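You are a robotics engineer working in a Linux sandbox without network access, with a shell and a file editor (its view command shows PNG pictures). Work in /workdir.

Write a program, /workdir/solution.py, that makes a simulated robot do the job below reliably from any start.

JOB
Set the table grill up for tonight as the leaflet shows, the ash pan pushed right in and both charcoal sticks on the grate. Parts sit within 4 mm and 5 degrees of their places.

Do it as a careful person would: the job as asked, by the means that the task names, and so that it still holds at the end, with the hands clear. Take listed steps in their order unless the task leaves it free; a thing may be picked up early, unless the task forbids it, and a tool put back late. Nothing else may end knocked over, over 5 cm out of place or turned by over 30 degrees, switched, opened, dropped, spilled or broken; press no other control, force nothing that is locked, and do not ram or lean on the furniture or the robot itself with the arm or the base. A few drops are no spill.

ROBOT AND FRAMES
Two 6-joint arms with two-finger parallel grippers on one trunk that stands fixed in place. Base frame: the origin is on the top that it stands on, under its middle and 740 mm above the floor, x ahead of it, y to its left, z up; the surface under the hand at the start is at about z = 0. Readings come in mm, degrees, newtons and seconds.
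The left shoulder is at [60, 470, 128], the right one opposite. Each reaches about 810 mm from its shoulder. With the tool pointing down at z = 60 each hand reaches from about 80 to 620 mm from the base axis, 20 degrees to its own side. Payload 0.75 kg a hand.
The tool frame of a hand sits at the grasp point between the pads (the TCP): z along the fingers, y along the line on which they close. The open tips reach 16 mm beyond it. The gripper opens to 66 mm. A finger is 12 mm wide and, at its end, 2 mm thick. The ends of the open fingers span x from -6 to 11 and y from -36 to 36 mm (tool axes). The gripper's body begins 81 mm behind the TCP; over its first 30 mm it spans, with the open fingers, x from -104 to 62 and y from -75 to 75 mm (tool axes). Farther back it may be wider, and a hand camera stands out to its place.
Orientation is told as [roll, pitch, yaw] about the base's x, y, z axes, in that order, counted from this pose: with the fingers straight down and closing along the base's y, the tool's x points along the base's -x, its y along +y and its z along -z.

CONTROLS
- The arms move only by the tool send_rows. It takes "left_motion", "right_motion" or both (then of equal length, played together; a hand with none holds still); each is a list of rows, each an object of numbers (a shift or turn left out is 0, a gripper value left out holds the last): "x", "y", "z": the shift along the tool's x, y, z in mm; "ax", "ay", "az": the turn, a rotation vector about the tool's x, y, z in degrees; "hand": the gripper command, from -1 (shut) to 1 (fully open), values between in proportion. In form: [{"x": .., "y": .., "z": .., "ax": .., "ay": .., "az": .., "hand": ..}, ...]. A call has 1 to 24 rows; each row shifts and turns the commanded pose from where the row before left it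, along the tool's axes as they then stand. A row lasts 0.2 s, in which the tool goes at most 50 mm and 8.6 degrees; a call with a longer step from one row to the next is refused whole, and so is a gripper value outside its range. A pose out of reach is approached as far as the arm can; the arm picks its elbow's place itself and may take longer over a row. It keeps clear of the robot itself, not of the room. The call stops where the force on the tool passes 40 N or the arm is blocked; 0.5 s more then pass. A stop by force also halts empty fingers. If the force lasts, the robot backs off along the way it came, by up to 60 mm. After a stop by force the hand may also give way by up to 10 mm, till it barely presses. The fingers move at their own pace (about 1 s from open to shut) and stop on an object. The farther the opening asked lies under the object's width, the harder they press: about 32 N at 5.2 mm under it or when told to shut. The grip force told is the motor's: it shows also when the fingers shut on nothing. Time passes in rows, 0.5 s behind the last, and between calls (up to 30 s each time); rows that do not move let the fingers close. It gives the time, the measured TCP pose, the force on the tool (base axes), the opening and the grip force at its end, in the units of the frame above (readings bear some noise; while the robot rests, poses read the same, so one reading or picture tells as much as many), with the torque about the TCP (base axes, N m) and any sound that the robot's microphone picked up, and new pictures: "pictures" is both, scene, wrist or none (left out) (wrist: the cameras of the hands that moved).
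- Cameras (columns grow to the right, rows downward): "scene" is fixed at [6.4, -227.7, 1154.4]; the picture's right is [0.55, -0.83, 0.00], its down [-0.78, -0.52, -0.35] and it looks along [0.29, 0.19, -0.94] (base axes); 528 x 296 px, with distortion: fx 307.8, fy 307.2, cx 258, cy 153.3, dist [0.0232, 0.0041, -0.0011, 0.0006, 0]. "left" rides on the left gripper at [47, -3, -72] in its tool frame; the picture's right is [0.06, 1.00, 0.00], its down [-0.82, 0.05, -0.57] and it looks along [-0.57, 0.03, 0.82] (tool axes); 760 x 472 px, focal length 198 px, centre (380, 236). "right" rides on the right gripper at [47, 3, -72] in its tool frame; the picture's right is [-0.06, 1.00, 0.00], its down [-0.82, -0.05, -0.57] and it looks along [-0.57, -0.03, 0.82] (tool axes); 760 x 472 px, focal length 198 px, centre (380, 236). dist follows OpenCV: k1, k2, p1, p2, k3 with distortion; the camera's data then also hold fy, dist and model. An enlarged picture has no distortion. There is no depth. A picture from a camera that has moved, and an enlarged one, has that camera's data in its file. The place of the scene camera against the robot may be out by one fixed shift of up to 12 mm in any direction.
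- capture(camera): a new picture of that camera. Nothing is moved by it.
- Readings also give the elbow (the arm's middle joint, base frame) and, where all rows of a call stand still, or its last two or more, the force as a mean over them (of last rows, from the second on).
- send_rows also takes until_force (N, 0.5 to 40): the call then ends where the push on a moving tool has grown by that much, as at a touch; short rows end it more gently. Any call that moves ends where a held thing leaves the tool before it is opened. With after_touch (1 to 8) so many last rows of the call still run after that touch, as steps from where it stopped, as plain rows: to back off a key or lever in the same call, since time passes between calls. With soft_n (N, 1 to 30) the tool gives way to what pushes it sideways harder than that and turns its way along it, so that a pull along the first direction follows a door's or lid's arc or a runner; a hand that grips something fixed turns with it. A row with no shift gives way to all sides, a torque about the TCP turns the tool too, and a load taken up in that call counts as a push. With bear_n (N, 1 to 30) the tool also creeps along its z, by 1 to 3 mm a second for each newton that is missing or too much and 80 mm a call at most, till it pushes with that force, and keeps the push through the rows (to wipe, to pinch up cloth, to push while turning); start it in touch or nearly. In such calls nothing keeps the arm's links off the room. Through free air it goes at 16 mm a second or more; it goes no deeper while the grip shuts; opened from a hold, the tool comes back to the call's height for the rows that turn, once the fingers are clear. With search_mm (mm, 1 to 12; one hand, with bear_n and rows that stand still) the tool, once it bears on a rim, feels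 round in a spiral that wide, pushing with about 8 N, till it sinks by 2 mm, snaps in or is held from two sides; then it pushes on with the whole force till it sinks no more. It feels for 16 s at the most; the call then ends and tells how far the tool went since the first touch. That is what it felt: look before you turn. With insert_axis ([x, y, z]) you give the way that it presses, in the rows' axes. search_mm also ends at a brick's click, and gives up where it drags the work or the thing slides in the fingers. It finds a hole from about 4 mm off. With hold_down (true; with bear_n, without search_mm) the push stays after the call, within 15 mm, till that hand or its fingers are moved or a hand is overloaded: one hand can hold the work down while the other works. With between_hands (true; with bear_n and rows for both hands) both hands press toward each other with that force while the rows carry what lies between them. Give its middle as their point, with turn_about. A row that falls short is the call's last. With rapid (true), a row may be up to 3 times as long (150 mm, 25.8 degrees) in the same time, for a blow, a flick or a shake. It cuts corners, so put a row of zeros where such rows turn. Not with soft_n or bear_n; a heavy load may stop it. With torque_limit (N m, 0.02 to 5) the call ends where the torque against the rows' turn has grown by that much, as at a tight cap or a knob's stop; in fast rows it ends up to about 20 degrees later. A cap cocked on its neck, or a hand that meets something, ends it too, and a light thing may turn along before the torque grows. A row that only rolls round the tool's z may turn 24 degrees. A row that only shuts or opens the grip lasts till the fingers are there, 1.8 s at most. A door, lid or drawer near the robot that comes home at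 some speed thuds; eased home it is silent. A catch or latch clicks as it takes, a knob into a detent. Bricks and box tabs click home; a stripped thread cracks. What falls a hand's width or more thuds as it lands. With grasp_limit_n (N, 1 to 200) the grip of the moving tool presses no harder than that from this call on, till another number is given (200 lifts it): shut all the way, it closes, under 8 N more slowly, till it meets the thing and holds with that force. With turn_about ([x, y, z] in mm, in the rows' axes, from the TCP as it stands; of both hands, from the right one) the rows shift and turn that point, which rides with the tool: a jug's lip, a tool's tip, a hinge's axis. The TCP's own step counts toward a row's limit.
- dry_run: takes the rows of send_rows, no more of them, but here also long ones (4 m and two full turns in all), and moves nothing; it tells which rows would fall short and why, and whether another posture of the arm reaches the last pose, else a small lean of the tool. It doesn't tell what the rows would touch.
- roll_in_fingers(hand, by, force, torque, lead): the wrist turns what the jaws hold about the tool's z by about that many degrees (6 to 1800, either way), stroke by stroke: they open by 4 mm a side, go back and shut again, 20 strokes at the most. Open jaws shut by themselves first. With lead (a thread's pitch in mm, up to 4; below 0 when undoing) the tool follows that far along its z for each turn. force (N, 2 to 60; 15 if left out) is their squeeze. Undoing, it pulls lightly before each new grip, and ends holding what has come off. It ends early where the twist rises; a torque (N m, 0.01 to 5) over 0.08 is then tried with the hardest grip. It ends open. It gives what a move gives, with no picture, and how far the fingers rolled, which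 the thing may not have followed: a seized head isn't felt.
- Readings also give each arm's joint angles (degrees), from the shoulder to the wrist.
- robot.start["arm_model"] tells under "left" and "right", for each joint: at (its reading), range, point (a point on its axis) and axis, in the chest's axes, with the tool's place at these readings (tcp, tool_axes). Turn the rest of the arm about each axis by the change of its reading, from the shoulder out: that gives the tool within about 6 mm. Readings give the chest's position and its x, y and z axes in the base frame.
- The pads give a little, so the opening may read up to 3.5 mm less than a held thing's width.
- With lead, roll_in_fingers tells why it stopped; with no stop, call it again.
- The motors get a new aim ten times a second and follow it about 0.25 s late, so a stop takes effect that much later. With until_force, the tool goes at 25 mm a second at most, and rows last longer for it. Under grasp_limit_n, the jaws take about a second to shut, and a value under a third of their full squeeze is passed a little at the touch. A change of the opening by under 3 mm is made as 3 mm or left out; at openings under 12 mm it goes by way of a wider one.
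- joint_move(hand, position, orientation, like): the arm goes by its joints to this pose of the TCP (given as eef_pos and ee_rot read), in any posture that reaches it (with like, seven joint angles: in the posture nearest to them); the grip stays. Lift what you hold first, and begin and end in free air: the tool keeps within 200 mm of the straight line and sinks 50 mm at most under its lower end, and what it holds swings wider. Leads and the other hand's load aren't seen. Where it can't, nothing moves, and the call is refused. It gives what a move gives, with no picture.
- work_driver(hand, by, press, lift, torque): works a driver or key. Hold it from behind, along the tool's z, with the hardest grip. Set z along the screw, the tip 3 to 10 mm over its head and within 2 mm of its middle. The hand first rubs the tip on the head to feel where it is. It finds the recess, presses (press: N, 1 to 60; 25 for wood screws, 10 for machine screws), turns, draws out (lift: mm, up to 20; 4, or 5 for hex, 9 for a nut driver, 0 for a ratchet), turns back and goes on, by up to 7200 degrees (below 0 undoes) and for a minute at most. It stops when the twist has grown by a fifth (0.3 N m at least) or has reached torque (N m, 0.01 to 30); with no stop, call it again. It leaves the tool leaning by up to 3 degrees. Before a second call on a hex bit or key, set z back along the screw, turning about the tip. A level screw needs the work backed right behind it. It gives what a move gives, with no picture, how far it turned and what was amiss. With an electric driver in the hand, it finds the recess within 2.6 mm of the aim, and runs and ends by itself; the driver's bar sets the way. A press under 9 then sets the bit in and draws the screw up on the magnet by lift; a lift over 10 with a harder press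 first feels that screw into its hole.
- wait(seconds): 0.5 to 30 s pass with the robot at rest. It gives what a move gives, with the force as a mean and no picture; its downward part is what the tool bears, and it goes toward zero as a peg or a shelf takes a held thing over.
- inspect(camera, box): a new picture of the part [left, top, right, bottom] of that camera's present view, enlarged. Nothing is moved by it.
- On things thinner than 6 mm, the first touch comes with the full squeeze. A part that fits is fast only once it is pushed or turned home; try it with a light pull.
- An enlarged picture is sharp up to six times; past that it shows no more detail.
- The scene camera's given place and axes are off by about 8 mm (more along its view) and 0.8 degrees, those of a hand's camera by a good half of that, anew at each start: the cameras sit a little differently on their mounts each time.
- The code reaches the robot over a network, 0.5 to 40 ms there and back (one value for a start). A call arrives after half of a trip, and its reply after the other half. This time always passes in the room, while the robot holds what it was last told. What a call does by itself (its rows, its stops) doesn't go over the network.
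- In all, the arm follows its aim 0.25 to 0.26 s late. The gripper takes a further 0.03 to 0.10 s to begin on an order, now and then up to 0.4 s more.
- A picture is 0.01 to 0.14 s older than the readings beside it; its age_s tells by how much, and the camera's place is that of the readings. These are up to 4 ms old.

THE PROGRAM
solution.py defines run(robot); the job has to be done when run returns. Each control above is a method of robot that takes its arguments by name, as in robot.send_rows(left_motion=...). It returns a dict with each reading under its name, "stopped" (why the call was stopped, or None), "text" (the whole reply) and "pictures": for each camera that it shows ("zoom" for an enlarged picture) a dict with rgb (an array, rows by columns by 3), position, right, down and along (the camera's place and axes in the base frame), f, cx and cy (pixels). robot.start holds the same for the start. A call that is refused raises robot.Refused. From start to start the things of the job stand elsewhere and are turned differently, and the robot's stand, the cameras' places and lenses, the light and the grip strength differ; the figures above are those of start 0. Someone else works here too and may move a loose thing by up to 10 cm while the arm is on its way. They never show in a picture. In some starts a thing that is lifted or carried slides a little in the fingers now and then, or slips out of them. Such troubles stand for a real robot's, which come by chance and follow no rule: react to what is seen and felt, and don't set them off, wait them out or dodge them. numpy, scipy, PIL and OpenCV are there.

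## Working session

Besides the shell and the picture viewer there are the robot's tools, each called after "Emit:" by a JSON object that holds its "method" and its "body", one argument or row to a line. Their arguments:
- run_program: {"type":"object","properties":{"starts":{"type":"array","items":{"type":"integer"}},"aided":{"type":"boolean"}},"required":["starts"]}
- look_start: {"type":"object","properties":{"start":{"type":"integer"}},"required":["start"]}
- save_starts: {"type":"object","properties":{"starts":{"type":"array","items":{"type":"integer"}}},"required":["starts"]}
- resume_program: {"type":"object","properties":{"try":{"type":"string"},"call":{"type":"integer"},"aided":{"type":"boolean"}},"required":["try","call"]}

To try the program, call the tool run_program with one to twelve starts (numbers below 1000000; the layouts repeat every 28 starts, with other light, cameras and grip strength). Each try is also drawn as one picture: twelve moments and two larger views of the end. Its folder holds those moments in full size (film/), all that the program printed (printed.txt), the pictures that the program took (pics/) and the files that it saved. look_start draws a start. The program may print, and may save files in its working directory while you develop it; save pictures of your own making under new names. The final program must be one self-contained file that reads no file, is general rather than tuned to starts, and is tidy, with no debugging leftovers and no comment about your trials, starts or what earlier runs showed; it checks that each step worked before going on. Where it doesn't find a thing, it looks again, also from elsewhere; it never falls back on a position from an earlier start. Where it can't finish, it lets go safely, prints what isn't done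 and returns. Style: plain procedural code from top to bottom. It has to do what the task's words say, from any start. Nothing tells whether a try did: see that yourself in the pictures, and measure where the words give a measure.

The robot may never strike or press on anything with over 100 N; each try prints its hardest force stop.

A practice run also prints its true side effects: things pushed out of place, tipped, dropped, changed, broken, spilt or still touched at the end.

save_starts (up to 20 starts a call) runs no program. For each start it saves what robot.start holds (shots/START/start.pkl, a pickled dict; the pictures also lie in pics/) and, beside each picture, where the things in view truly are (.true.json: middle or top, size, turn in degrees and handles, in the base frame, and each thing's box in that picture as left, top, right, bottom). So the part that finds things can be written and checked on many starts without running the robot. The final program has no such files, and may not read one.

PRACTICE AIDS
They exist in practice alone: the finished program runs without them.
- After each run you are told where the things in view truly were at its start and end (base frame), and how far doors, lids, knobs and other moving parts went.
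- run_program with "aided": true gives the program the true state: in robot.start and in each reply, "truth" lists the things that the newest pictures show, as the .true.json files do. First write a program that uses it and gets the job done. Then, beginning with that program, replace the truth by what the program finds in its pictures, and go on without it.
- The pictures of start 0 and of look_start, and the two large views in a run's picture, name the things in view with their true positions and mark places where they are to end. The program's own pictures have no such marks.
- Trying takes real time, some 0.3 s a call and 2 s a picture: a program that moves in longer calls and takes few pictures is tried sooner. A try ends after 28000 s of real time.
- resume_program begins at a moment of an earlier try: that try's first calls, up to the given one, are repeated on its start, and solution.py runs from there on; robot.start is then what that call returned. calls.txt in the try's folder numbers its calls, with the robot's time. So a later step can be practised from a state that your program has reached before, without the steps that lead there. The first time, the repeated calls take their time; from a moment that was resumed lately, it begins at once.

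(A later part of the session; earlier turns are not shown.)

```bash
cd /workdir && ls -la . src dev runs && cat build.sh && cat src/00_head.py src/10_models.py
```

```text
.:
total 48
drwxr-xr-x  8 agent agent 4096 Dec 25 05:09 .
drwxr-xr-x 22 root  root  4096 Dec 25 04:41 ..
-rwxr-xr-x  1 agent agent   54 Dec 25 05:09 build.sh
drwxr-xr-x  2 agent agent 4096 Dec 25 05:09 dev
-rw-r--r--  1 agent agent  555 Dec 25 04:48 lst.py
drwxr-xr-x  2 agent agent 4096 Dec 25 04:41 pics
drwxr-xr-x 10 agent agent 4096 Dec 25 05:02 runs
drwxr-xr-x 42 agent agent 4096 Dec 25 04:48 shots
-rw-r--r--  1 agent agent 4827 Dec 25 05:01 solution.py
drwxr-xr-x  2 agent agent 4096 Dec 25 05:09 src
drwxr-xr-x  3 agent agent 4096 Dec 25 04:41 start0

dev:
total 172
drwxr-xr-x 2 agent agent  4096 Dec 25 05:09 .
drwxr-xr-x 8 agent agent  4096 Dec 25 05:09 ..
-rw-r--r-- 1 agent agent  3158 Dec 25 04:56 base.py
-rw-r--r-- 1 agent agent  1661 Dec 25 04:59 body.pkl
-rw-r--r-- 1 agent agent   727 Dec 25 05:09 cal1.py
-rw-r--r-- 1 agent agent 77449 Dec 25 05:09 cal_008_start5.pkl
-rw-r--r-- 1 agent agent  1455 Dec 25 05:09 dv.py
-rw-r--r-- 1 agent agent   729 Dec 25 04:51 kin0.py
-rw-r--r-- 1 agent agent  2483 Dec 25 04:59 m_body.py
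-rw-r--r-- 1 agent agent  2948 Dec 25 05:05 m_fing.py
-rw-r--r-- 1 agent agent  1752 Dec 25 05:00 m_grate.py
-rw-r--r-- 1 agent agent  1397 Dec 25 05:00 m_guard.py
-rw-r--r-- 1 agent agent  1902 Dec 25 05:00 m_pan.py
-rw-r--r-- 1 agent agent  1921 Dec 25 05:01 m_rack.py
-rw-r--r-- 1 agent agent   669 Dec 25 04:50 mont.py
-rw-r--r-- 1 agent agent 24785 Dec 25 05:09 sol.py
-rw-r--r-- 1 agent agent  8337 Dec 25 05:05 vis0.py

runs:
total 40
drwxr-xr-x 10 agent agent 4096 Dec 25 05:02 .
drwxr-xr-x  8 agent agent 4096 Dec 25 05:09 ..
drwxr-xr-x  3 agent agent 4096 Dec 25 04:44 002_start1
drwxr-xr-x  4 agent agent 4096 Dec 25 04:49 004_start1
drwxr-xr-x  4 agent agent 4096 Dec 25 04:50 005_start1
drwxr-xr-x  4 agent agent 4096 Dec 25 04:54 006_start10
drwxr-xr-x  4 agent agent 4096 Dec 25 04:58 007_start10
drwxr-xr-x  4 agent agent 4096 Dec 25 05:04 008_start11
drwxr-xr-x  4 agent agent 4096 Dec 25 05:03 008_start48
drwxr-xr-x  4 agent agent 4096 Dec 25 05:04 008_start5

src:
total 40
drwxr-xr-x 2 agent agent  4096 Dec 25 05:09 .
drwxr-xr-x 8 agent agent  4096 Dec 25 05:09 ..
-rw-r--r-- 1 agent agent  2755 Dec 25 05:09 00_head.py
-rw-r--r-- 1 agent agent 10132 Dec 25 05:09 10_models.py
-rw-r--r-- 1 agent agent  2541 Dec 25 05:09 20_arm.py
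-rw-r--r-- 1 agent agent  9357 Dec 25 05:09 30_vision.py
#!/bin/sh
cd /workdir; cat src/[0-9]*.py > dev/sol.py
"""Sets the table grill up: ash pan, fire grate, charcoal, rails, wind guard, rack.

All lengths are in mm and all angles in degrees. A pose is a 4 x 4 matrix in the base frame.
Every part has a model whose edges are fitted to the hand cameras' pictures; the hands are
guided by those fits, since the motors' readings alone are too coarse for the parts' clearances.
"""
import itertools

import cv2
import numpy as np
from scipy.spatial import ConvexHull
from scipy.spatial.transform import Rotation

RNG = np.random.default_rng(0)


class Trouble(Exception):
    """A step did not work; the caller looks again and tries anew."""


# ---------------------------------------------------------------- poses

def pose(position=(0, 0, 0), rotation=None):
    T = np.eye(4)
    T[:3, 3] = position
    if rotation is not None:
        T[:3, :3] = rotation
    return T


def shift(x=0.0, y=0.0, z=0.0):
    return pose((x, y, z))


def turn(axis, angle):
    """A turn about the x (0), y (1) or z (2) axis."""
    c, s = np.cos(np.radians(angle)), np.sin(np.radians(angle))
    i, j = (axis + 1) % 3, (axis + 2) % 3
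    T = np.eye(4)
    T[i, i], T[i, j], T[j, i], T[j, j] = c, -s, s, c
    return T


def on_table(x, y, yaw):
    return shift(x, y) @ turn(2, yaw)


def inv(T):
    return pose(-T[:3, :3].T @ T[:3, 3], T[:3, :3].T)


def apply(T, points):
    return np.asarray(points, float) @ T[:3, :3].T + T[:3, 3]


def yaw_of(T):
    return np.degrees(np.arctan2(T[1, 0], T[0, 0]))


def tilt_of(T):
    return np.degrees(np.arccos(np.clip(T[2, 2], -1, 1)))


def flat(T):
    return on_table(T[0, 3], T[1, 3], yaw_of(T))


def wrap(angle):
    return (angle + 180) % 360 - 180


def unit(v):
    return v / np.maximum(np.linalg.norm(v, axis=-1, keepdims=True), 1e-9)


def nudge(T, step):
    """T shifted by step[:3] and turned about its own origin by step[3:] (base axes)."""
    return pose(T[:3, 3] + step[:3], Rotation.from_rotvec(step[3:], degrees=True).as_matrix() @ T[:3, :3])


def step_between(A, B):
    """The step that nudges A to B."""
    return np.r_[B[:3, 3] - A[:3, 3], Rotation.from_matrix(B[:3, :3] @ A[:3, :3].T).as_rotvec(degrees=True)]


def apart(A, B):
    """Distance and angle between two poses."""
    step = step_between(A, B)
    return np.linalg.norm(step[:3]), np.linalg.norm(step[3:])


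def spread(T, shifts, turns, about=None):
    """Covariance of a step of T, for given deviations along and about the axes of the pose `about`."""
    about = pose(T[:3, 3]) if about is None else about
    J = np.zeros((6, 6))
    J[:3, :3] = J[3:, 3:] = about[:3, :3]
    J[:3, 3:] = np.radians(np.cross(about[:3, :3].T, T[:3, 3] - about[:3, 3]).T)
    return J @ np.diag(np.r_[np.ones(3) * shifts, np.ones(3) * turns] ** 2) @ J.T


# ---------------------------------------------------------------- models of the things

CLAY, DARK, RED, STEEL, WOOD, PAPER = range(6)


def solid(corners, stuff=DARK, rounded=False):
    """A convex solid. Of a rounded one, the edges between its facets show only as its outline."""
    corners = np.array(corners, float)
    planes = []
    for plane in ConvexHull(corners).equations:
        if all(np.abs(plane - other).max() > 1e-4 for other in planes):
            planes.append(plane)
    planes = np.array(planes)
    touching = np.abs(corners @ planes[:, :3].T + planes[:, 3]) < 1e-3
    edges = []
    for a, b in itertools.combinations(range(len(planes)), 2):
        ends = corners[touching[:, a] & touching[:, b]]
        if len(ends) == 2:
            edges.append((ends[0], ends[1], planes[a, :3], planes[b, :3], rounded and planes[a, :3] @ planes[b, :3] > 0.6))
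    return {"corners": corners, "planes": planes, "edges": edges, "stuff": stuff}


def corners_of(xs, ys, zs):
    return list(itertools.product(xs, ys, zs))


def box(xs, ys, zs, stuff=DARK):
    return solid(corners_of(xs, ys, zs), stuff)


def prism(outline, axis, ends, stuff=DARK, rounded=False):
    return solid([np.insert(np.array(p, float), axis, e) for p in outline for e in ends], stuff, rounded)


def rod(middle, radius, axis, ends, stuff=STEEL, facets=12):
    a = (np.arange(facets) + 0.5) * 2 * np.pi / facets
    return prism(np.c_[np.cos(a), np.sin(a)] * radius + middle, axis, ends, stuff, True)


def stack(solids):
    """The planes of several solids as one array: solid, face, equation."""
    planes = np.zeros((len(solids), max(len(s["planes"]) for s in solids), 4), np.float32)
    planes[:, :, 3] = -1e4
    for i, s in enumerate(solids):
        planes[i, :len(s["planes"])] = s["planes"]
    return planes


def heights(planes, points):
    """How far each point lies outside each face: face, solid, point."""
    faces = planes.transpose(1, 0, 2)
    return faces[..., :3] @ points.T.astype(np.float32) + faces[..., 3:]


def hidden(planes, points, eye):
    """Which points have one of the solids between them and the eye."""
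    near = heights(planes, points) + 0.05
    rate = heights(planes, eye[None]) + 0.05 - near
    with np.errstate(divide="ignore", invalid="ignore"):
        cut = -near / np.where(np.abs(rate) < 1e-6, 1e-6, rate)
    enter = np.where(rate <= -1e-6, cut, 0.002).max(0)
    leave = np.where(rate > -1e-6, cut, 1).min(0)
    return (np.minimum(leave, 1) > np.maximum(enter, 0.002)).any(0)


def edge_samples(solids, spacing):
    """Points on those edges of a union of solids that show as a line."""
    rows = []
    for s in solids:
        for a, b, n1, n2, soft in s["edges"]:
            length = np.linalg.norm(b - a)
            count = max(round(length / spacing), int(length > 1.5))
            rows += [np.r_[a + (b - a) * (k + 0.5) / count, (b - a) / length, n1, n2, soft, s["stuff"]] for k in range(count)]
    rows = np.array(rows)
    planes, stuff = stack(solids), np.array([s["stuff"] for s in solids])
    u, v = rows[:, 6:9], np.cross(rows[:, 3:6], rows[:, 6:9])
    around = []
    for a in np.radians(np.arange(8) * 45 + 22.5):
        within = heights(planes, rows[:, :3] + 0.15 * (np.cos(a) * u + np.sin(a) * v)).max(0) < 0
        around.append(np.where(within, stuff[:, None], -1).max(0))
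    around = np.array(around)
    filled = (around >= 0).sum(0)
    square = np.abs((rows[:, 6:9] * rows[:, 9:12]).sum(1)) < 0.1
    seam = (filled == 4) & square & (np.where(around < 0, 99, around).min(0) == around.max(0))
    rows = rows[(filled < 8) & ~seam]
    return rows[np.sort(np.unique(np.round(np.c_[rows[:, :3], np.abs(rows[:, 3:6])]), axis=0, return_index=True)[1])]


def face_samples(solids, count):
    """Points spread over the outer surface of a union of solids: place, normal, stuff."""
    faces = [(s["corners"][t], e[:3], s["stuff"]) for s in solids
             for hull in [ConvexHull(s["corners"])] for t, e in zip(hull.simplices, hull.equations)]
    area = np.array([np.linalg.norm(np.cross(t[1] - t[0], t[2] - t[0])) for t, _, _ in faces])
    rows = np.array([np.r_[RNG.dirichlet((1, 1, 1)) @ faces[i][0], faces[i][1], faces[i][2]]
                     for i in RNG.choice(len(faces), 3 * count, p=area / area.sum())])
    return rows[heights(stack(solids), rows[:, :3] + 0.2 * rows[:, 3:6]).max(0).min(0) > 0][:count]


def shell(solids, spacing=14):
    """Solids with points along their edges, for telling how far two things are apart."""
    points = np.vstack([np.linspace(a, b, 2 + int(np.linalg.norm(b - a) / spacing)) for s in solids for a, b, *_ in s["edges"]])
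    points = points[np.unique(np.round(points / 3), axis=0, return_index=True)[1]]
    middle = (points.min(0) + points.max(0)) / 2
    return {"planes": stack(solids), "points": points, "middle": middle, "radius": np.linalg.norm(points - middle, axis=1).max()}


def model(solids, rough, spacing):
    """A thing as the cameras see it (solids) and as it is in the way (rough)."""
    return dict(shell(rough), sight=stack(solids), edges=edge_samples(solids, spacing), faces=face_samples(solids, 700))


RIM, LEDGE, SLOT_FLOOR, NOTCH_FLOOR = 126, 59, 29, 118


def body_model():
    """The slot is in the -y wall, the pins stand on the +y wall."""
    rough = [box((-125, 125), (53, 75), (8, RIM), CLAY), box((-125, 125), (-75, -53), (LEDGE, RIM), CLAY),
             box((-125, 125), (-75, 53), (8, SLOT_FLOOR), CLAY)]
    fine = [box((-45, 45), (-75.3, -75), (71.5, 106), PAPER)]
    for s in (-1, 1):
        rough += [box((53 * s, 125 * s), (-75, 53), (SLOT_FLOOR, LEDGE), CLAY),
                  box((103 * s, 125 * s), (-53, 53), (LEDGE, NOTCH_FLOOR), CLAY),
                  box((117.3 * s, 125 * s), (-53, 53), (NOTCH_FLOOR, RIM), CLAY),
                  rod((108 * s, 64), 3, 2, (RIM, RIM + 15), facets=8)]
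        rough += [box((103 * s, 117.3 * s), ys, (NOTCH_FLOOR, RIM), CLAY) for ys in ((-53, -45), (-29, 29), (45, 53))]
        fine += [box((110.9 * s, 125 * s), ys, (23, 109)) for ys in ((-75.5, -75), (75, 75.5))]
        for zs in ((8, 23), (109, RIM - 0.3)):
            fine += [box((-125.5, 125.5), (75 * s, 75.5 * s), zs), box((125 * s, 125.5 * s), (-75, 75), zs)]
    return model(rough + fine, rough, 7)


def pan_model():
    """The knob is at -y; the front plate's back is at y = -45.5."""
    front = [box((-60, 60), (-48.5, -45.5), (0, 33.6), RED), box((-6.9, 6.9), (-75.5, -48.5), (5.3, 28.4))]

    def wall(low, high):
        return solid(corners_of(*low, [0]) + corners_of(*high, [22.3]), STEEL)
    tray = [box((-47, 47), (-42.6, 71.1), (0, 1), STEEL), wall(((-47.8, 47.8), (71.1, 71.9)), ((-50.3, 50.3), (73, 73.8))),
            wall(((-47.8, 47.8), (-43.4, -42.6)), ((-50.3, 50.3), (-45.5, -44.7)))]
    tray += [wall(((47 * s, 47.8 * s), (-42.6, 71.1)), ((49.5 * s, 50.3 * s), (-44.7, 73))) for s in (-1, 1)]
    return model(front + tray, front + [box((-50, 50), (-45.5, 74), (0, 22.3))], 4)


def grate_model():
    """Bars along y, a tab in the middle, and ribs that make a bed for a stick at x = -56 and x = 56."""
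    raised = [box((-3.9, 3.9), (-19.8, 19.8), (7.4, 39))] + [box((x - 3.9, x + 3.9), (-42, 42), (7.4, 15.6)) for x in (-80, -32, 32, 80)]
    bars = [box((x - 3.9, x + 3.9), (-42.4, 42.4), (0, 7.4)) for x in range(-96, 97, 16)]
    frame = [box((-99.9, 99.9), (42.4 * s, 50 * s), (0, 7.4)) for s in (-1, 1)]
    return model(raised + bars + frame, raised + [box((-100, 100), (-50, 50), (0, 8))], 7)


def stick_model():
    """A hexagonal stick along y."""
    a = np.radians(np.arange(6) * 60)
    stick = [prism(np.c_[18 * np.cos(a), 15.6 + 18 * np.sin(a)], 1, (-40, 40))]
    return model(stick, stick, 2.5)


def rail_model():
    rail = [box((-116, 116), (-7, 7), (0, 14), STEEL)]
    made = model(rail, rail, 4)
    ends = edge_samples(rail, 1.5)
    made["edges"] = np.vstack([made["edges"][np.abs(made["edges"][:, 3]) > 0.5], ends[np.abs(ends[:, 3]) < 0.5]])
    return made


def guard_model():
    """The long wall is at +y, the sleeves stand at y = 20.5."""
    walls = [box((-123.4, 123.4), (27.2, 30), (0, 60), RED)]
    for s in (-1, 1):
        walls += [prism([(27.2, 0), (27.2, 60), (1.5, 60), (-29.3, 30.5), (-29.3, 0)], 0, (120.6 * s, 123.4 * s), RED),
                  rod((108 * s, 20.6), 6.6, 2, (0, 30))]
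    return model(walls, walls, 4)


def rack_model():
    """The origin is under the middle of the grid; the handle is at -y."""
    handle = [box((-8, 8), (-125.3, -77), (8.5, 24.3), WOOD), box((-5, 5), (-77, -57.5), (14.3, 17.2), STEEL)]
    grid = [rod((x, 17), 1.5, 1, (-57, 57), facets=8) for x in range(-96, 97, 12)]
    feet = []
    for s in (-1, 1):
        grid += [box((-97.5, 97.5), (53.7 * s, 57.5 * s), (13, 16.2), STEEL), box((-97, 97), (23.5 * s, 28.6 * s), (13, 16.2), STEEL)]
        feet += [box((90 * s, 98 * s), (20 * t, 28 * t), (0, 13)) for t in (-1, 1)]
    return model(handle + grid, handle + feet + [box((-97.5, 97.5), (-57.5, 57.5), (15.5, 18.5))], 7)


def finger_solids(side, grown=0.0):
    """One finger in the tool frame, as it stands with the jaws shut."""
    def section(xs, ys, z):
        return corners_of((xs[0] - grown, xs[1] + grown), (side * (ys[0] - 0.3 * grown), side * (ys[1] + grown)), [z])
    return [solid(section((-3, 7), (0, 2.2), 16 + grown) + section((-25, 20), (6, 23), -46)),
            solid(section((-22, 19), (6, 21), -37) + section((-25, 28), (6.5, 23), -44)
                  + section((-25, 28), (6.5, 23), -54) + section((-19, 21), (6.5, 23), -62)),
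            solid(section((-19, 21), (6.5, 23), -62) + section((-19, 21), (6.5, 23), -81))]


MODELS = {"body": body_model(), "pan": pan_model(), "grate": grate_model(), "stick": stick_model(),
          "rail": rail_model(), "guard": guard_model(), "rack": rack_model()}
FINGERS = {side: dict(shell(finger_solids(side), 10), sight=stack(finger_solids(side, 1.2))) for side in (-1, 1)}
PALM = shell([box((-30, 26), (-75, 75), (-104, -81)), box((26, 62), (-12, 12), (-90, -68)),
              box((-32, 28), (-28, 28), (-225, -104)), box((-108, -32), (-23, 23), (-135, -94))], 22)
```

```bash
cd /workdir && cat src/20_arm.py src/30_vision.py && cat dev/dv.py dev/cal1.py dev/base.py && cat solution.py | tail -80
```

```text
# ---------------------------------------------------------------- the arms' geometry

HANDS = ("left", "right")
SIDE = {"left": 1, "right": -1}
OTHER = {"left": "right", "right": "left"}
DOWN = pose(rotation=np.diag([-1.0, 1.0, -1.0]))
LOWEST = np.array([-175, -104, 2, -175, -105, -175])
HIGHEST = np.array([175, 70, 178, 175, 126, 175])
UPPER_ARM, ELBOW_OFFSET, FOREARM, HAND_LENGTH = 300.0, 59.55, 300.0, 199.8


def shoulder(hand):
    return np.array([60.0, 470.0 * SIDE[hand], 128.0])


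def joint_frames(hand, q):
    """The frames behind the six joints, and the tool's."""
    s = -SIDE[hand]
    links = [pose(shoulder(hand)) @ turn(2, s * q[0]), turn(1, q[1]), shift(ELBOW_OFFSET, 0, UPPER_ARM) @ turn(1, q[2]),
             shift(z=FOREARM) @ turn(2, s * q[3]), turn(1, q[4]), turn(2, s * q[5]), shift(z=HAND_LENGTH)]
    return list(itertools.accumulate(links, np.matmul))


def tool_at(hand, q):
    return joint_frames(hand, q)[-1]


def postures(hand, T):
    """The joint angles (none, one or two sets) that put the tool at T."""
    s = -SIDE[hand]
    wrist = T[:3, 3] - HAND_LENGTH * T[:3, 2] - shoulder(hand)
    upper, offset = np.hypot(UPPER_ARM, ELBOW_OFFSET), np.arctan2(ELBOW_OFFSET, UPPER_ARM)
    cosine = (wrist @ wrist - upper ** 2 - FOREARM ** 2) / (2 * upper * FOREARM)
    if abs(cosine) > 0.999:
        return []
    bend = np.arccos(cosine)
    waist = np.degrees(np.arctan2(wrist[1], wrist[0]))
    lift = np.degrees(np.arctan2(np.hypot(wrist[0], wrist[1]), wrist[2]) - offset
                      - np.arctan2(FOREARM * np.sin(bend), upper + FOREARM * cosine))
    elbow = np.degrees(bend + offset)
    M = (turn(2, waist) @ turn(1, lift + elbow))[:3, :3].T @ T[:3, :3]
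    found = []
    for k in (1, -1):
        q = np.r_[s * waist, lift, elbow, np.degrees([s * np.arctan2(k * M[1, 2], k * M[0, 2]), k * np.arccos(np.clip(M[2, 2], -1, 1)),
                                                      s * np.arctan2(k * M[2, 1], -k * M[2, 0])])]
        if (q >= LOWEST).all() and (q <= HIGHEST).all():
            found.append(q)
    return found


def posture_near(hand, T, like):
    return min(postures(hand, T), key=lambda q: np.abs(q - like).max(), default=None)


def camera_mount(hand):
    """The nominal pose of a hand's camera in its tool frame."""
    s = SIDE[hand]
    right, down = unit(np.array([0.0597 * s, 0.9982, 0])), np.array([-0.817, 0.0487 * s, -0.5745])
    along = unit(np.cross(right, down))
    return pose((47.5, -2.85 * s, -71.6), np.c_[right, np.cross(along, right), along])


# ---------------------------------------------------------------- fitting models to pictures

def new_view(picture, camera, screens=()):
    """A picture with its camera's pose and the (planes, pose) pairs that hide things from it."""
    return {"image": cv2.GaussianBlur(picture["rgb"].astype(np.float32), (0, 0), 0.8), "f": picture["f"],
            "centre": np.array([picture["cx"], picture["cy"]]) - 0.5, "camera": camera, "screens": list(screens)}


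def project(view, points):
    """Pixels of points that are given in the camera's frame."""
    return points[..., :2] / np.maximum(points[..., 2:], 1.0) * view["f"] + view["centre"]


def sample(image, pixels):
    pixels = pixels.astype(np.float32)
    return cv2.remap(image, pixels[..., 0], pixels[..., 1], cv2.INTER_LINEAR, borderMode=cv2.BORDER_REPLICATE)


def in_frame(view, points, border=3):
    size = np.array(view["image"].shape[1::-1])
    pixels = project(view, points)
    return (points[..., 2] > 10) & (pixels > border).all(-1) & (pixels < size - 1 - border).all(-1)


def in_sight(view, thing, T, points, candidates):
    """Which of the candidate points of a thing at T are in the picture, with nothing before them."""
    seen = candidates & in_frame(view, apply(inv(view["camera"]) @ T, points))
    for planes, place in [(thing["sight"], T)] + view["screens"]:
        if seen.any():
            seen[seen] = ~hidden(planes, apply(inv(place) @ T, points[seen]), apply(inv(place), view["camera"][:3, 3]))
    return seen


def facing_edges(view, thing, T):
    edges = thing["edges"]
    to_eye = apply(inv(T), view["camera"][:3, 3]) - edges[:, :3]
    first, second = (to_eye * edges[:, 6:9]).sum(1) > 0, (to_eye * edges[:, 9:12]).sum(1) > 0
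    return np.where(edges[:, 12] > 0, first != second, first | second)


def visible_edges(view, thing, T):
    return thing["edges"][in_sight(view, thing, T, thing["edges"][:, :3], facing_edges(view, thing, T))]


def edge_lines(view, T, edges):
    """Pixel and normal of each edge sample, and how a step of T moves it along that normal."""
    camera = view["camera"]
    points = apply(inv(camera) @ T, edges[:, :3])
    pixels = project(view, points)
    tangent = unit(project(view, apply(inv(camera) @ T, edges[:, :3] + 0.1 * edges[:, 3:6])) - pixels)
    normal = np.c_[-tangent[:, 1], tangent[:, 0]]
    slope = np.c_[normal, -(normal * points[:, :2]).sum(1) / points[:, 2]] * view["f"] / points[:, 2:] @ camera[:3, :3].T
    return pixels, normal, np.c_[slope, np.radians(np.cross(edges[:, :3] @ T[:3, :3].T, slope))]


def nearest_edges(view, pixels, normal, reach):
    """Offset along each normal to the likeliest line in the picture, and that line's weight."""
    steps = np.arange(-np.ceil(reach) - 1, np.ceil(reach) + 1.1, 0.5)
    across = pixels[:, None] + steps[:, None] * normal[:, None]
    along = np.c_[-normal[:, 1], normal[:, 0]][:, None]
    profile = sum(sample(view["image"], across + k * along) for k in (-1.5, 0, 1.5)) / 3
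    change = np.linalg.norm(profile[:, 2:] - profile[:, :-2], axis=2)
    before, here, after, steps = change[:, :-2], change[:, 1:-1], change[:, 2:], steps[2:-2]
    merit = ((here >= before) & (here > after) & (here > 3.5)) * np.sqrt(np.minimum(here, 40)) * np.exp(-0.5 * (steps / (0.6 * reach)) ** 2)
    best = np.arange(len(pixels)), merit.argmax(1)
    a, b, c = before[best], here[best], after[best]
    offset = steps[best[1]] + 0.5 * np.clip(0.5 * (a - c) / np.minimum(a - 2 * b + c, -1e-6), -0.5, 0.5)
    return offset, np.where(merit[best] > 0, np.minimum(b / 14, 1), 0)


def refine(thing, views, T, prior, covariance, reaches=(5, 4, 3, 2, 2)):
    """Pulls the model's edges onto the pictures' lines. Gives the pose, its covariance, the share
    of the visible edge samples that found a line, and their number."""
    stiffness = np.linalg.inv(covariance)
    for n, reach in enumerate(reaches):
        if n % 2 == 0:
            shown = [(view, edges) for view in views for edges in [visible_edges(view, thing, T)] if len(edges)]
        if not shown:
            return {"pose": T, "covariance": covariance, "match": 0.0, "count": 0}
        found = []
        for view, edges in shown:
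            pixels, normal, slope = edge_lines(view, T, edges)
            found.append(np.c_[slope, np.transpose(nearest_edges(view, pixels, normal, reach))])
        found = np.vstack(found)
        slope, offset, weight = found[:, :6], found[:, 6], found[:, 7]
        step = np.zeros(6)
        for k in range(6):
            robust = 0.5 * weight / (1 + ((offset - slope @ step) / max(0.7, 0.6 * reach * 0.7 ** k)) ** 2) ** 2
            information = slope.T @ (slope * robust[:, None]) + stiffness
            step = np.linalg.solve(information, slope.T @ (robust * offset) + stiffness @ step_between(T, prior))
        T = nudge(T, step)
    match = np.mean(np.minimum(2 * weight, 1) * np.exp(-0.5 * (offset - slope @ step) ** 2))
    return {"pose": T, "covariance": np.linalg.inv(information), "match": match, "count": len(offset)}


def line_distances(view):
    """For eight directions, each pixel's distance from the nearest line that runs that way."""
    if "distances" not in view:
        dx, dy = cv2.Sobel(view["image"], -1, 1, 0) / 8, cv2.Sobel(view["image"], -1, 0, 1) / 8
        xx, xy, yy = (cv2.GaussianBlur((a * b).sum(2), (0, 0), 0.7) for a, b in ((dx, dx), (dx, dy), (dy, dy)))
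        angle, strength = 0.5 * np.arctan2(2 * xy, xx - yy), np.sqrt(np.hypot(2 * xy, xx - yy))
        lines = cv2.Canny((40 * strength * np.cos(angle)).astype(np.int16), (40 * strength * np.sin(angle)).astype(np.int16),
                          40 * 4, 40 * 7, L2gradient=True) > 0
        view["distances"] = np.array([cv2.distanceTransform(
            (~(lines & (np.cos(2 * angle - k * np.pi / 4) > 0.75))).astype(np.uint8), cv2.DIST_L2, 3) for k in range(8)])
    return view["distances"]


def overlap(view, rotations, positions, edges, blur):
    """For many poses at once, how well each edge sample lies on a line of its own direction."""
    to_camera = inv(view["camera"])
    rotations = (to_camera[:3, :3] @ rotations).transpose(0, 2, 1).astype(np.float32)
    points = edges[:, :3].astype(np.float32) @ rotations + apply(to_camera, positions)[:, None].astype(np.float32)
    ways = edges[:, 3:6].astype(np.float32) @ rotations
    tangent = ways[..., :2] * points[..., 2:] - points[..., :2] * ways[..., 2:]
    way = np.round(np.arctan2(tangent[..., 0], -tangent[..., 1]) * 8 / np.pi).astype(int) % 8
    inside = in_frame(view, points)
    pixels = np.round(project(view, points) * inside[..., None]).astype(int)
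    return np.where(inside, np.exp(-0.5 * (line_distances(view)[way, pixels[..., 1], pixels[..., 0]] / blur) ** 2), 0.3)


def locate(thing, views, prior, covariance):
    """Finds a thing whose pose is only roughly known: tries many poses, then refines the best ones."""
    fits = [refine(thing, views, prior, prior, covariance)]
    shown = [(view, edges[RNG.permutation(len(edges))[:160 // len(views)]])
             for view in views for edges in [visible_edges(view, thing, prior)] if len(edges) > 5]
    if not shown:
        return fits[0]
    root = np.linalg.cholesky(covariance)
    draws, scatter = RNG.normal(size=(1500, 6)) * 1.3, 0.4
    for blur in (7, 5, 3.5, 2.5):
        steps = draws @ root.T
        rotations = Rotation.from_rotvec(steps[:, 3:], degrees=True).as_matrix() @ prior[:3, :3]
        merit = np.hstack([overlap(view, rotations, prior[:3, 3] + steps[:, :3], edges, blur) for view, edges in shown]).mean(1)
        best = draws[np.argsort(0.002 * (draws ** 2).sum(1) - merit)[:50]]
        draws = np.vstack([best, np.repeat(best, 16, 0) + scatter * RNG.normal(size=(800, 6))])
        scatter *= 0.6
    tried = []
    for draw in best:
        if len(tried) < 3 and all(np.linalg.norm(draw - other) > 0.8 for other in tried):
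            tried.append(draw)
            fits.append(refine(thing, views, nudge(prior, root @ draw), prior, covariance))
    return max(fits, key=lambda fit: fit["match"] * min(1, fit["count"] / 30)
               - 0.002 * np.sum(np.linalg.solve(root, step_between(prior, fit["pose"])) ** 2))


def fingertip_model(width):
    """The outlines of the open fingers' ends, as their own camera sees them."""
    lines = (((8.13, 2.41, 15.43), (17.43, 22.89, -31.23), 0.04, 0.7, 24), ((6.76, -0.13, 16.08), (-2.95, -0.24, 15.64), 0.2, 0.8, 10),
             ((-1.93, -0.1, 14.93), (-25.69, 6.58, -49.48), 0.04, 0.9, 28))
    rows = []
    for side in (-1, 1):
        for a, b, first, last, count in lines:
            a, b = ((np.array(p) + (0, width / 2, 0)) * (1, side, 1) for p in (a, b))
            rows += [np.r_[a + t * (b - a), unit(b - a), 0, 0, -1, 0, 0, -1, 0, DARK] for t in np.linspace(first, last, count)]
    return {"edges": np.array(rows), "sight": stack([box((0, 1), (0, 1), (900, 901))])}


def fit_mount(hand, picture, width):
    """Where a hand's camera truly sits in the tool frame, from where it shows the fingertips."""
    nominal = camera_mount(hand)
    fit = locate(fingertip_model(width), [new_view(picture, nominal)], np.eye(4), spread(np.eye(4), 4.5, 0.3, nominal))
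    return inv(fit["pose"]) @ nominal, fit["match"]


def finger_screens(tool, width):
    return [(FINGERS[side]["sight"], tool @ shift(y=side * width / 2)) for side in (-1, 1)]


from sol import *
import pickle,json,time,sys
np.set_printoptions(precision=2,suppress=True,linewidth=170)
def unpack(p):
    if p is None: return None
    p=dict(p); p['rgb']=cv2.imdecode(p['rgb'],1); return p
def read_pose(r,h): return pose(r[h+'_eef_pos'],Rotation.from_euler('xyz',r[h+'_ee_rot'],degrees=True).as_matrix())@DOWN
def draw(view,items,sc=1,im=None):
    if im is None: im=cv2.resize(np.clip(view['image'],0,255).astype('u1')[:,:,::-1],None,fx=sc,fy=sc,interpolation=cv2.INTER_CUBIC)
    for it in items:
        th,T=it[:2]; col=it[2] if len(it)>2 else (0,255,0)
        e=visible_edges(view,th,T)
        for u in (project(view,apply(inv(view['camera'])@T,e[:,:3]))+.5)*sc: cv2.rectangle(im,(int(u[0]),int(u[1])),(int(u[0])+(sc>1),int(u[1])+1),col,-1)
    return im
def tile(ims,cols,out='/tmp/m.png',sc=1):
    ims=[cv2.resize(i,None,fx=sc,fy=sc,interpolation=cv2.INTER_AREA) for i in ims] if sc!=1 else ims
    h=max(i.shape[0] for i in ims);w=max(i.shape[1] for i in ims); M=np.zeros(((len(ims)+cols-1)//cols*h,cols*w,3),np.uint8)
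    for k,i in enumerate(ims): M[k//cols*h:][:i.shape[0],k%cols*w:][:,:i.shape[1]]=i
    cv2.imwrite(out,M)
KIND={'table grill body':'body','ash pan':'pan','fire grate':'grate','charcoal stick':'stick','steel rail':'rail','wind guard':'guard','grill rack':'rack','leaflet':'leaflet'}
def true_pose(t):
    T=on_table(*t['centre'][:2],t['yaw'])
    return T@shift(y=34) if t['name']=='grill rack' else T
from dv import *
out={}
for run in sys.argv[1:]:
    t,D,G=pickle.load(open(f'../runs/{run}/cal.pkl','rb')); B=true_pose(t); M={}
    for h in HANDS:
        g=[g for g in G if g[0]==h][0]; M[h],m=fit_mount(h,unpack(g[3]),g[1]); print(h,step_between(camera_mount(h),M[h]),m)
    R=[]
    for h,k,r,pic,cmd in D:
        t0=time.time(); T=read_pose(r,h); v=new_view(unpack(pic),T@M[h],finger_screens(T,66))
        f=locate(MODELS['body'],[v],B,spread(B,5,2.5,T))
        true=B@inv(f['pose'])@T; q=np.delete(r[h+'_joint angles'],2)
        print(h,k,'m %.2f n %d'%(f['match'],f['count']),step_between(T,true),q,'%.1fs'%(time.time()-t0))
        R.append((h,k,r,T,true,f,cmd))
    pickle.dump((B,R),open(f'cal_{run}.pkl','wb'))
import numpy as np, cv2, pickle
from scipy.spatial.transform import Rotation as Rot
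np.set_printoptions(precision=2,suppress=True,linewidth=160)
R0 = np.diag([-1.0, 1.0, -1.0])
def rpy2R(rpy):
    return Rot.from_euler('xyz', rpy, degrees=True).as_matrix() @ R0
def R2rpy(R):
    return Rot.from_matrix(R @ R0.T).as_euler('xyz', degrees=True)
def save(name, pic):
    cv2.imwrite(name + '.png', pic['rgb'][:, :, ::-1])
def rz(a):
    c, s = np.cos(np.radians(a)), np.sin(np.radians(a)); return np.array([[c,-s,0],[s,c,0],[0,0,1.]])
def ry(a):
    c, s = np.cos(np.radians(a)), np.sin(np.radians(a)); return np.array([[c,0,s],[0,1.,0],[-s,0,c]])
def rx(a):
    c, s = np.cos(np.radians(a)), np.sin(np.radians(a)); return np.array([[1.,0,0],[0,c,-s],[0,s,c]])
SG = {'left': -1, 'right': 1}
LO = np.array([-175,-104,2,-175,-105,-175.]); HI = np.array([175,70,178,175,126,175.])
def fk(h, q):
    s = SG[h]; R = rz(s*q[0]) @ ry(q[1]); p = np.array([60,-470.*s,128]) + R @ [59.55,0,300]
    R = R @ ry(q[2]); p = p + R @ [0,0,300.]
    R = R @ rz(s*q[3]) @ ry(q[4]) @ rz(s*q[5])
    return p + R @ [0,0,199.8], R
def ik(h, p, R):
    s = SG[h]; w = p - R[:,2]*199.8 - [60,-470.*s,128]
    a = np.degrees(np.arctan2(w[1], w[0])); r = np.hypot(w[0], w[1]); d = np.linalg.norm(w)
    L1 = np.hypot(59.55,300); off = np.degrees(np.arctan2(59.55,300))
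    c = (d*d - L1*L1 - 9e4)/(2*L1*300)
    if abs(c) > 0.999: return []
    e = np.degrees(np.arccos(c))
    q2 = np.degrees(np.arctan2(r, w[2]) - np.arctan2(300*np.sin(np.radians(e)), L1+300*c)) - off
    q3 = e + off
    M = (rz(a) @ ry(q2+q3)).T @ R
    out = []
    for k in (1,-1):
        q5 = k*np.degrees(np.arccos(np.clip(M[2,2],-1,1)))
        q4 = np.degrees(np.arctan2(k*M[1,2], k*M[0,2])); q6 = np.degrees(np.arctan2(k*M[2,1], -k*M[2,0]))
        q = np.array([s*a,q2,q3,s*q4,q5,s*q6])
        if np.all(q>=LO) and np.all(q<=HI): out.append(q)
    return out
def proj(pic, P):
    d = np.asarray(P, float) - pic['position']
    z = d @ pic['along']
    return np.stack([pic['cx'] + pic['f'] * (d @ pic['right']) / z, pic['cy'] + pic['f'] * (d @ pic['down']) / z], -1)
def zoom(robot, cam, pic, P, rad):
    c = proj(pic, P); H, W = pic['rgb'].shape[:2]
    s = pic['f']*rad/((np.array(P)-pic['position'])@pic['along'])
    sx = min(s*W/H, W/2); sy = sx*H/W
    x = np.clip(c[0], sx, W-sx); y = np.clip(c[1], sy, H-sy)
    return robot.inspect(camera=cam, box=[float(x-sx),float(y-sy),float(x+sx),float(y+sy)])['pictures']['zoom']
def pose(r,h): return np.array(r[h+'_eef_pos']), rpy2R(r[h+'_ee_rot'])
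def show(r,h,tag=''):
    print(tag, r['time'], r[h+'_eef_pos'], r[h+'_ee_rot'], 'F',r[h+'_ft_force'], 'w',r[h+'_gripper_width'], r[h+'_gripper_force'], r['stopped'])
def jm(robot,h,p,R):
    s=ik(h,np.array(p,float),R)
    q=s[0]
    return robot.joint_move(hand=h, position=[float(x) for x in p], orientation=R2rpy(R).tolist(), like=[float(x) for x in (q[0],q[1],0,*q[2:])])
def rows(robot,h,R,d,n,hand=None,**kw):
    v=R.T@np.array(d,float)/n
    row=dict(x=float(v[0]),y=float(v[1]),z=float(v[2]))
    if hand is not None: row['hand']=hand
    return robot.send_rows(**{h+'_motion':[row]*n},**kw)
def ry(a):
    c, s = np.cos(np.radians(a)), np.sin(np.radians(a)); return np.array([[c,0,s],[0,1.,0],[-s,0,c]])
def rx(a):
    c, s = np.cos(np.radians(a)), np.sin(np.radians(a)); return np.array([[1.,0,0],[0,c,-s],[0,s,c]])
SG = {'left': -1, 'right': 1}
LO = np.array([-175,-104,2,-175,-105,-175.]); HI = np.array([175,70,178,175,126,175.])
def fk(h, q):
    s = SG[h]; R = rz(s*q[0]) @ ry(q[1]); p = np.array([60,-470.*s,128]) + R @ [59.55,0,300]
    R = R @ ry(q[2]); p = p + R @ [0,0,300.]
    R = R @ rz(s*q[3]) @ ry(q[4]) @ rz(s*q[5])
    return p + R @ [0,0,199.8], R
def ik(h, p, R):
    s = SG[h]; w = p - R[:,2]*199.8 - [60,-470.*s,128]
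    a = np.degrees(np.arctan2(w[1], w[0])); r = np.hypot(w[0], w[1]); d = np.linalg.norm(w)
    L1 = np.hypot(59.55,300); off = np.degrees(np.arctan2(59.55,300))
    c = (d*d - L1*L1 - 9e4)/(2*L1*300)
    if abs(c) > 0.999: return []
    e = np.degrees(np.arccos(c))
    q2 = np.degrees(np.arctan2(r, w[2]) - np.arctan2(300*np.sin(np.radians(e)), L1+300*c)) - off
    q3 = e + off
    M = (rz(a) @ ry(q2+q3)).T @ R
    out = []
    for k in (1,-1):
        q5 = k*np.degrees(np.arccos(np.clip(M[2,2],-1,1)))
        q4 = np.degrees(np.arctan2(k*M[1,2], k*M[0,2])); q6 = np.degrees(np.arctan2(k*M[2,1], -k*M[2,0]))
        q = np.array([s*a,q2,q3,s*q4,q5,s*q6])
        if np.all(q>=LO) and np.all(q<=HI): out.append(q)
    return out
def proj(pic, P):
    d = np.asarray(P, float) - pic['position']
    z = d @ pic['along']
    return np.stack([pic['cx'] + pic['f'] * (d @ pic['right']) / z, pic['cy'] + pic['f'] * (d @ pic['down']) / z], -1)
def zoom(robot, cam, pic, P, rad):
    c = proj(pic, P); H, W = pic['rgb'].shape[:2]
    s = pic['f']*rad/((np.array(P)-pic['position'])@pic['along'])
    sx = min(s*W/H, W/2); sy = sx*H/W
    x = np.clip(c[0], sx, W-sx); y = np.clip(c[1], sy, H-sy)
    return robot.inspect(camera=cam, box=[float(x-sx),float(y-sy),float(x+sx),float(y+sy)])['pictures']['zoom']
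def pose(r,h): return np.array(r[h+'_eef_pos']), rpy2R(r[h+'_ee_rot'])
def show(r,h,tag=''):
    print(tag, r['time'], r[h+'_eef_pos'], r[h+'_ee_rot'], 'F',r[h+'_ft_force'], 'w',r[h+'_gripper_width'], r[h+'_gripper_force'], r['stopped'])
def jm(robot,h,p,R):
    s=ik(h,np.array(p,float),R)
    q=s[0]
    return robot.joint_move(hand=h, position=[float(x) for x in p], orientation=R2rpy(R).tolist(), like=[float(x) for x in (q[0],q[1],0,*q[2:])])
def rows(robot,h,R,d,n,hand=None,**kw):
    v=R.T@np.array(d,float)/n
    row=dict(x=float(v[0]),y=float(v[1]),z=float(v[2]))
    if hand is not None: row['hand']=hand
    return robot.send_rows(**{h+'_motion':[row]*n},**kw)
def pack(pic):
    p=dict(pic); p['rgb']=cv2.imencode('.png',pic['rgb'])[1]; return p
def run(robot):
    rng=np.random.default_rng(1)
    T=[t for t in robot.start['truth'] if 'body' in t['name']][0]
    B=np.array(T['centre']); D=[]; G=[]
    park={'left':([150,620,330],rz(60)@R0),'right':([300,-520,330],R0)}
    for h in park: jm(robot,h,*park[h])
    for h in ('right','left'):
        for hand in (1,.4,-.3,-1,1):
            r=robot.send_rows(**{h+'_motion':[dict(hand=hand)]},pictures='wrist')
            z=robot.inspect(camera=h,box=[228,140,532,329])['pictures']['zoom'] if hand in (.4,-.3) else None
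            G.append((h,r[h+'_gripper_width'],pose(r,h),pack(r['pictures'][h]),z and pack(z)))
        n=0
        while n<22:
            az=rng.uniform(-180,180); tilt=rng.uniform(-25,50)
            R=rz(az)@ry(-tilt)@rx(rng.normal()*10)@R0
            d=R@np.array([-np.sin(np.radians(8)),rng.normal()*.15,1.]); d/=np.linalg.norm(d)
            C=B+[0,0,40]-d*rng.uniform(190,330); p=C-R@[47,0,-72]
            s=ik(h,p,R)
            if not s or p[2]<215 or p[0]<130 or p[0]>520 or (p-R[:,2]*200)[0]<110: continue
            try: r=jm(robot,h,p,R)
            except robot.Refused as e: continue
            for k in range(2 if n%4==0 else 1):
                if k: r=robot.send_rows(**{h+'_motion':[dict(x=rng.normal()*10,y=rng.normal()*10,z=-15,az=rng.normal()*3,ax=rng.normal()*2,ay=rng.normal()*2)]})
                pic=robot.capture(camera=h)['pictures'][h]
                D.append((h,k,{k:v for k,v in r.items() if k.startswith(h)},pack(pic),(p,R)))
            n+=1
        jm(robot,h,*park[h])
    pickle.dump((T,D,G),open('cal.pkl','wb'))
```

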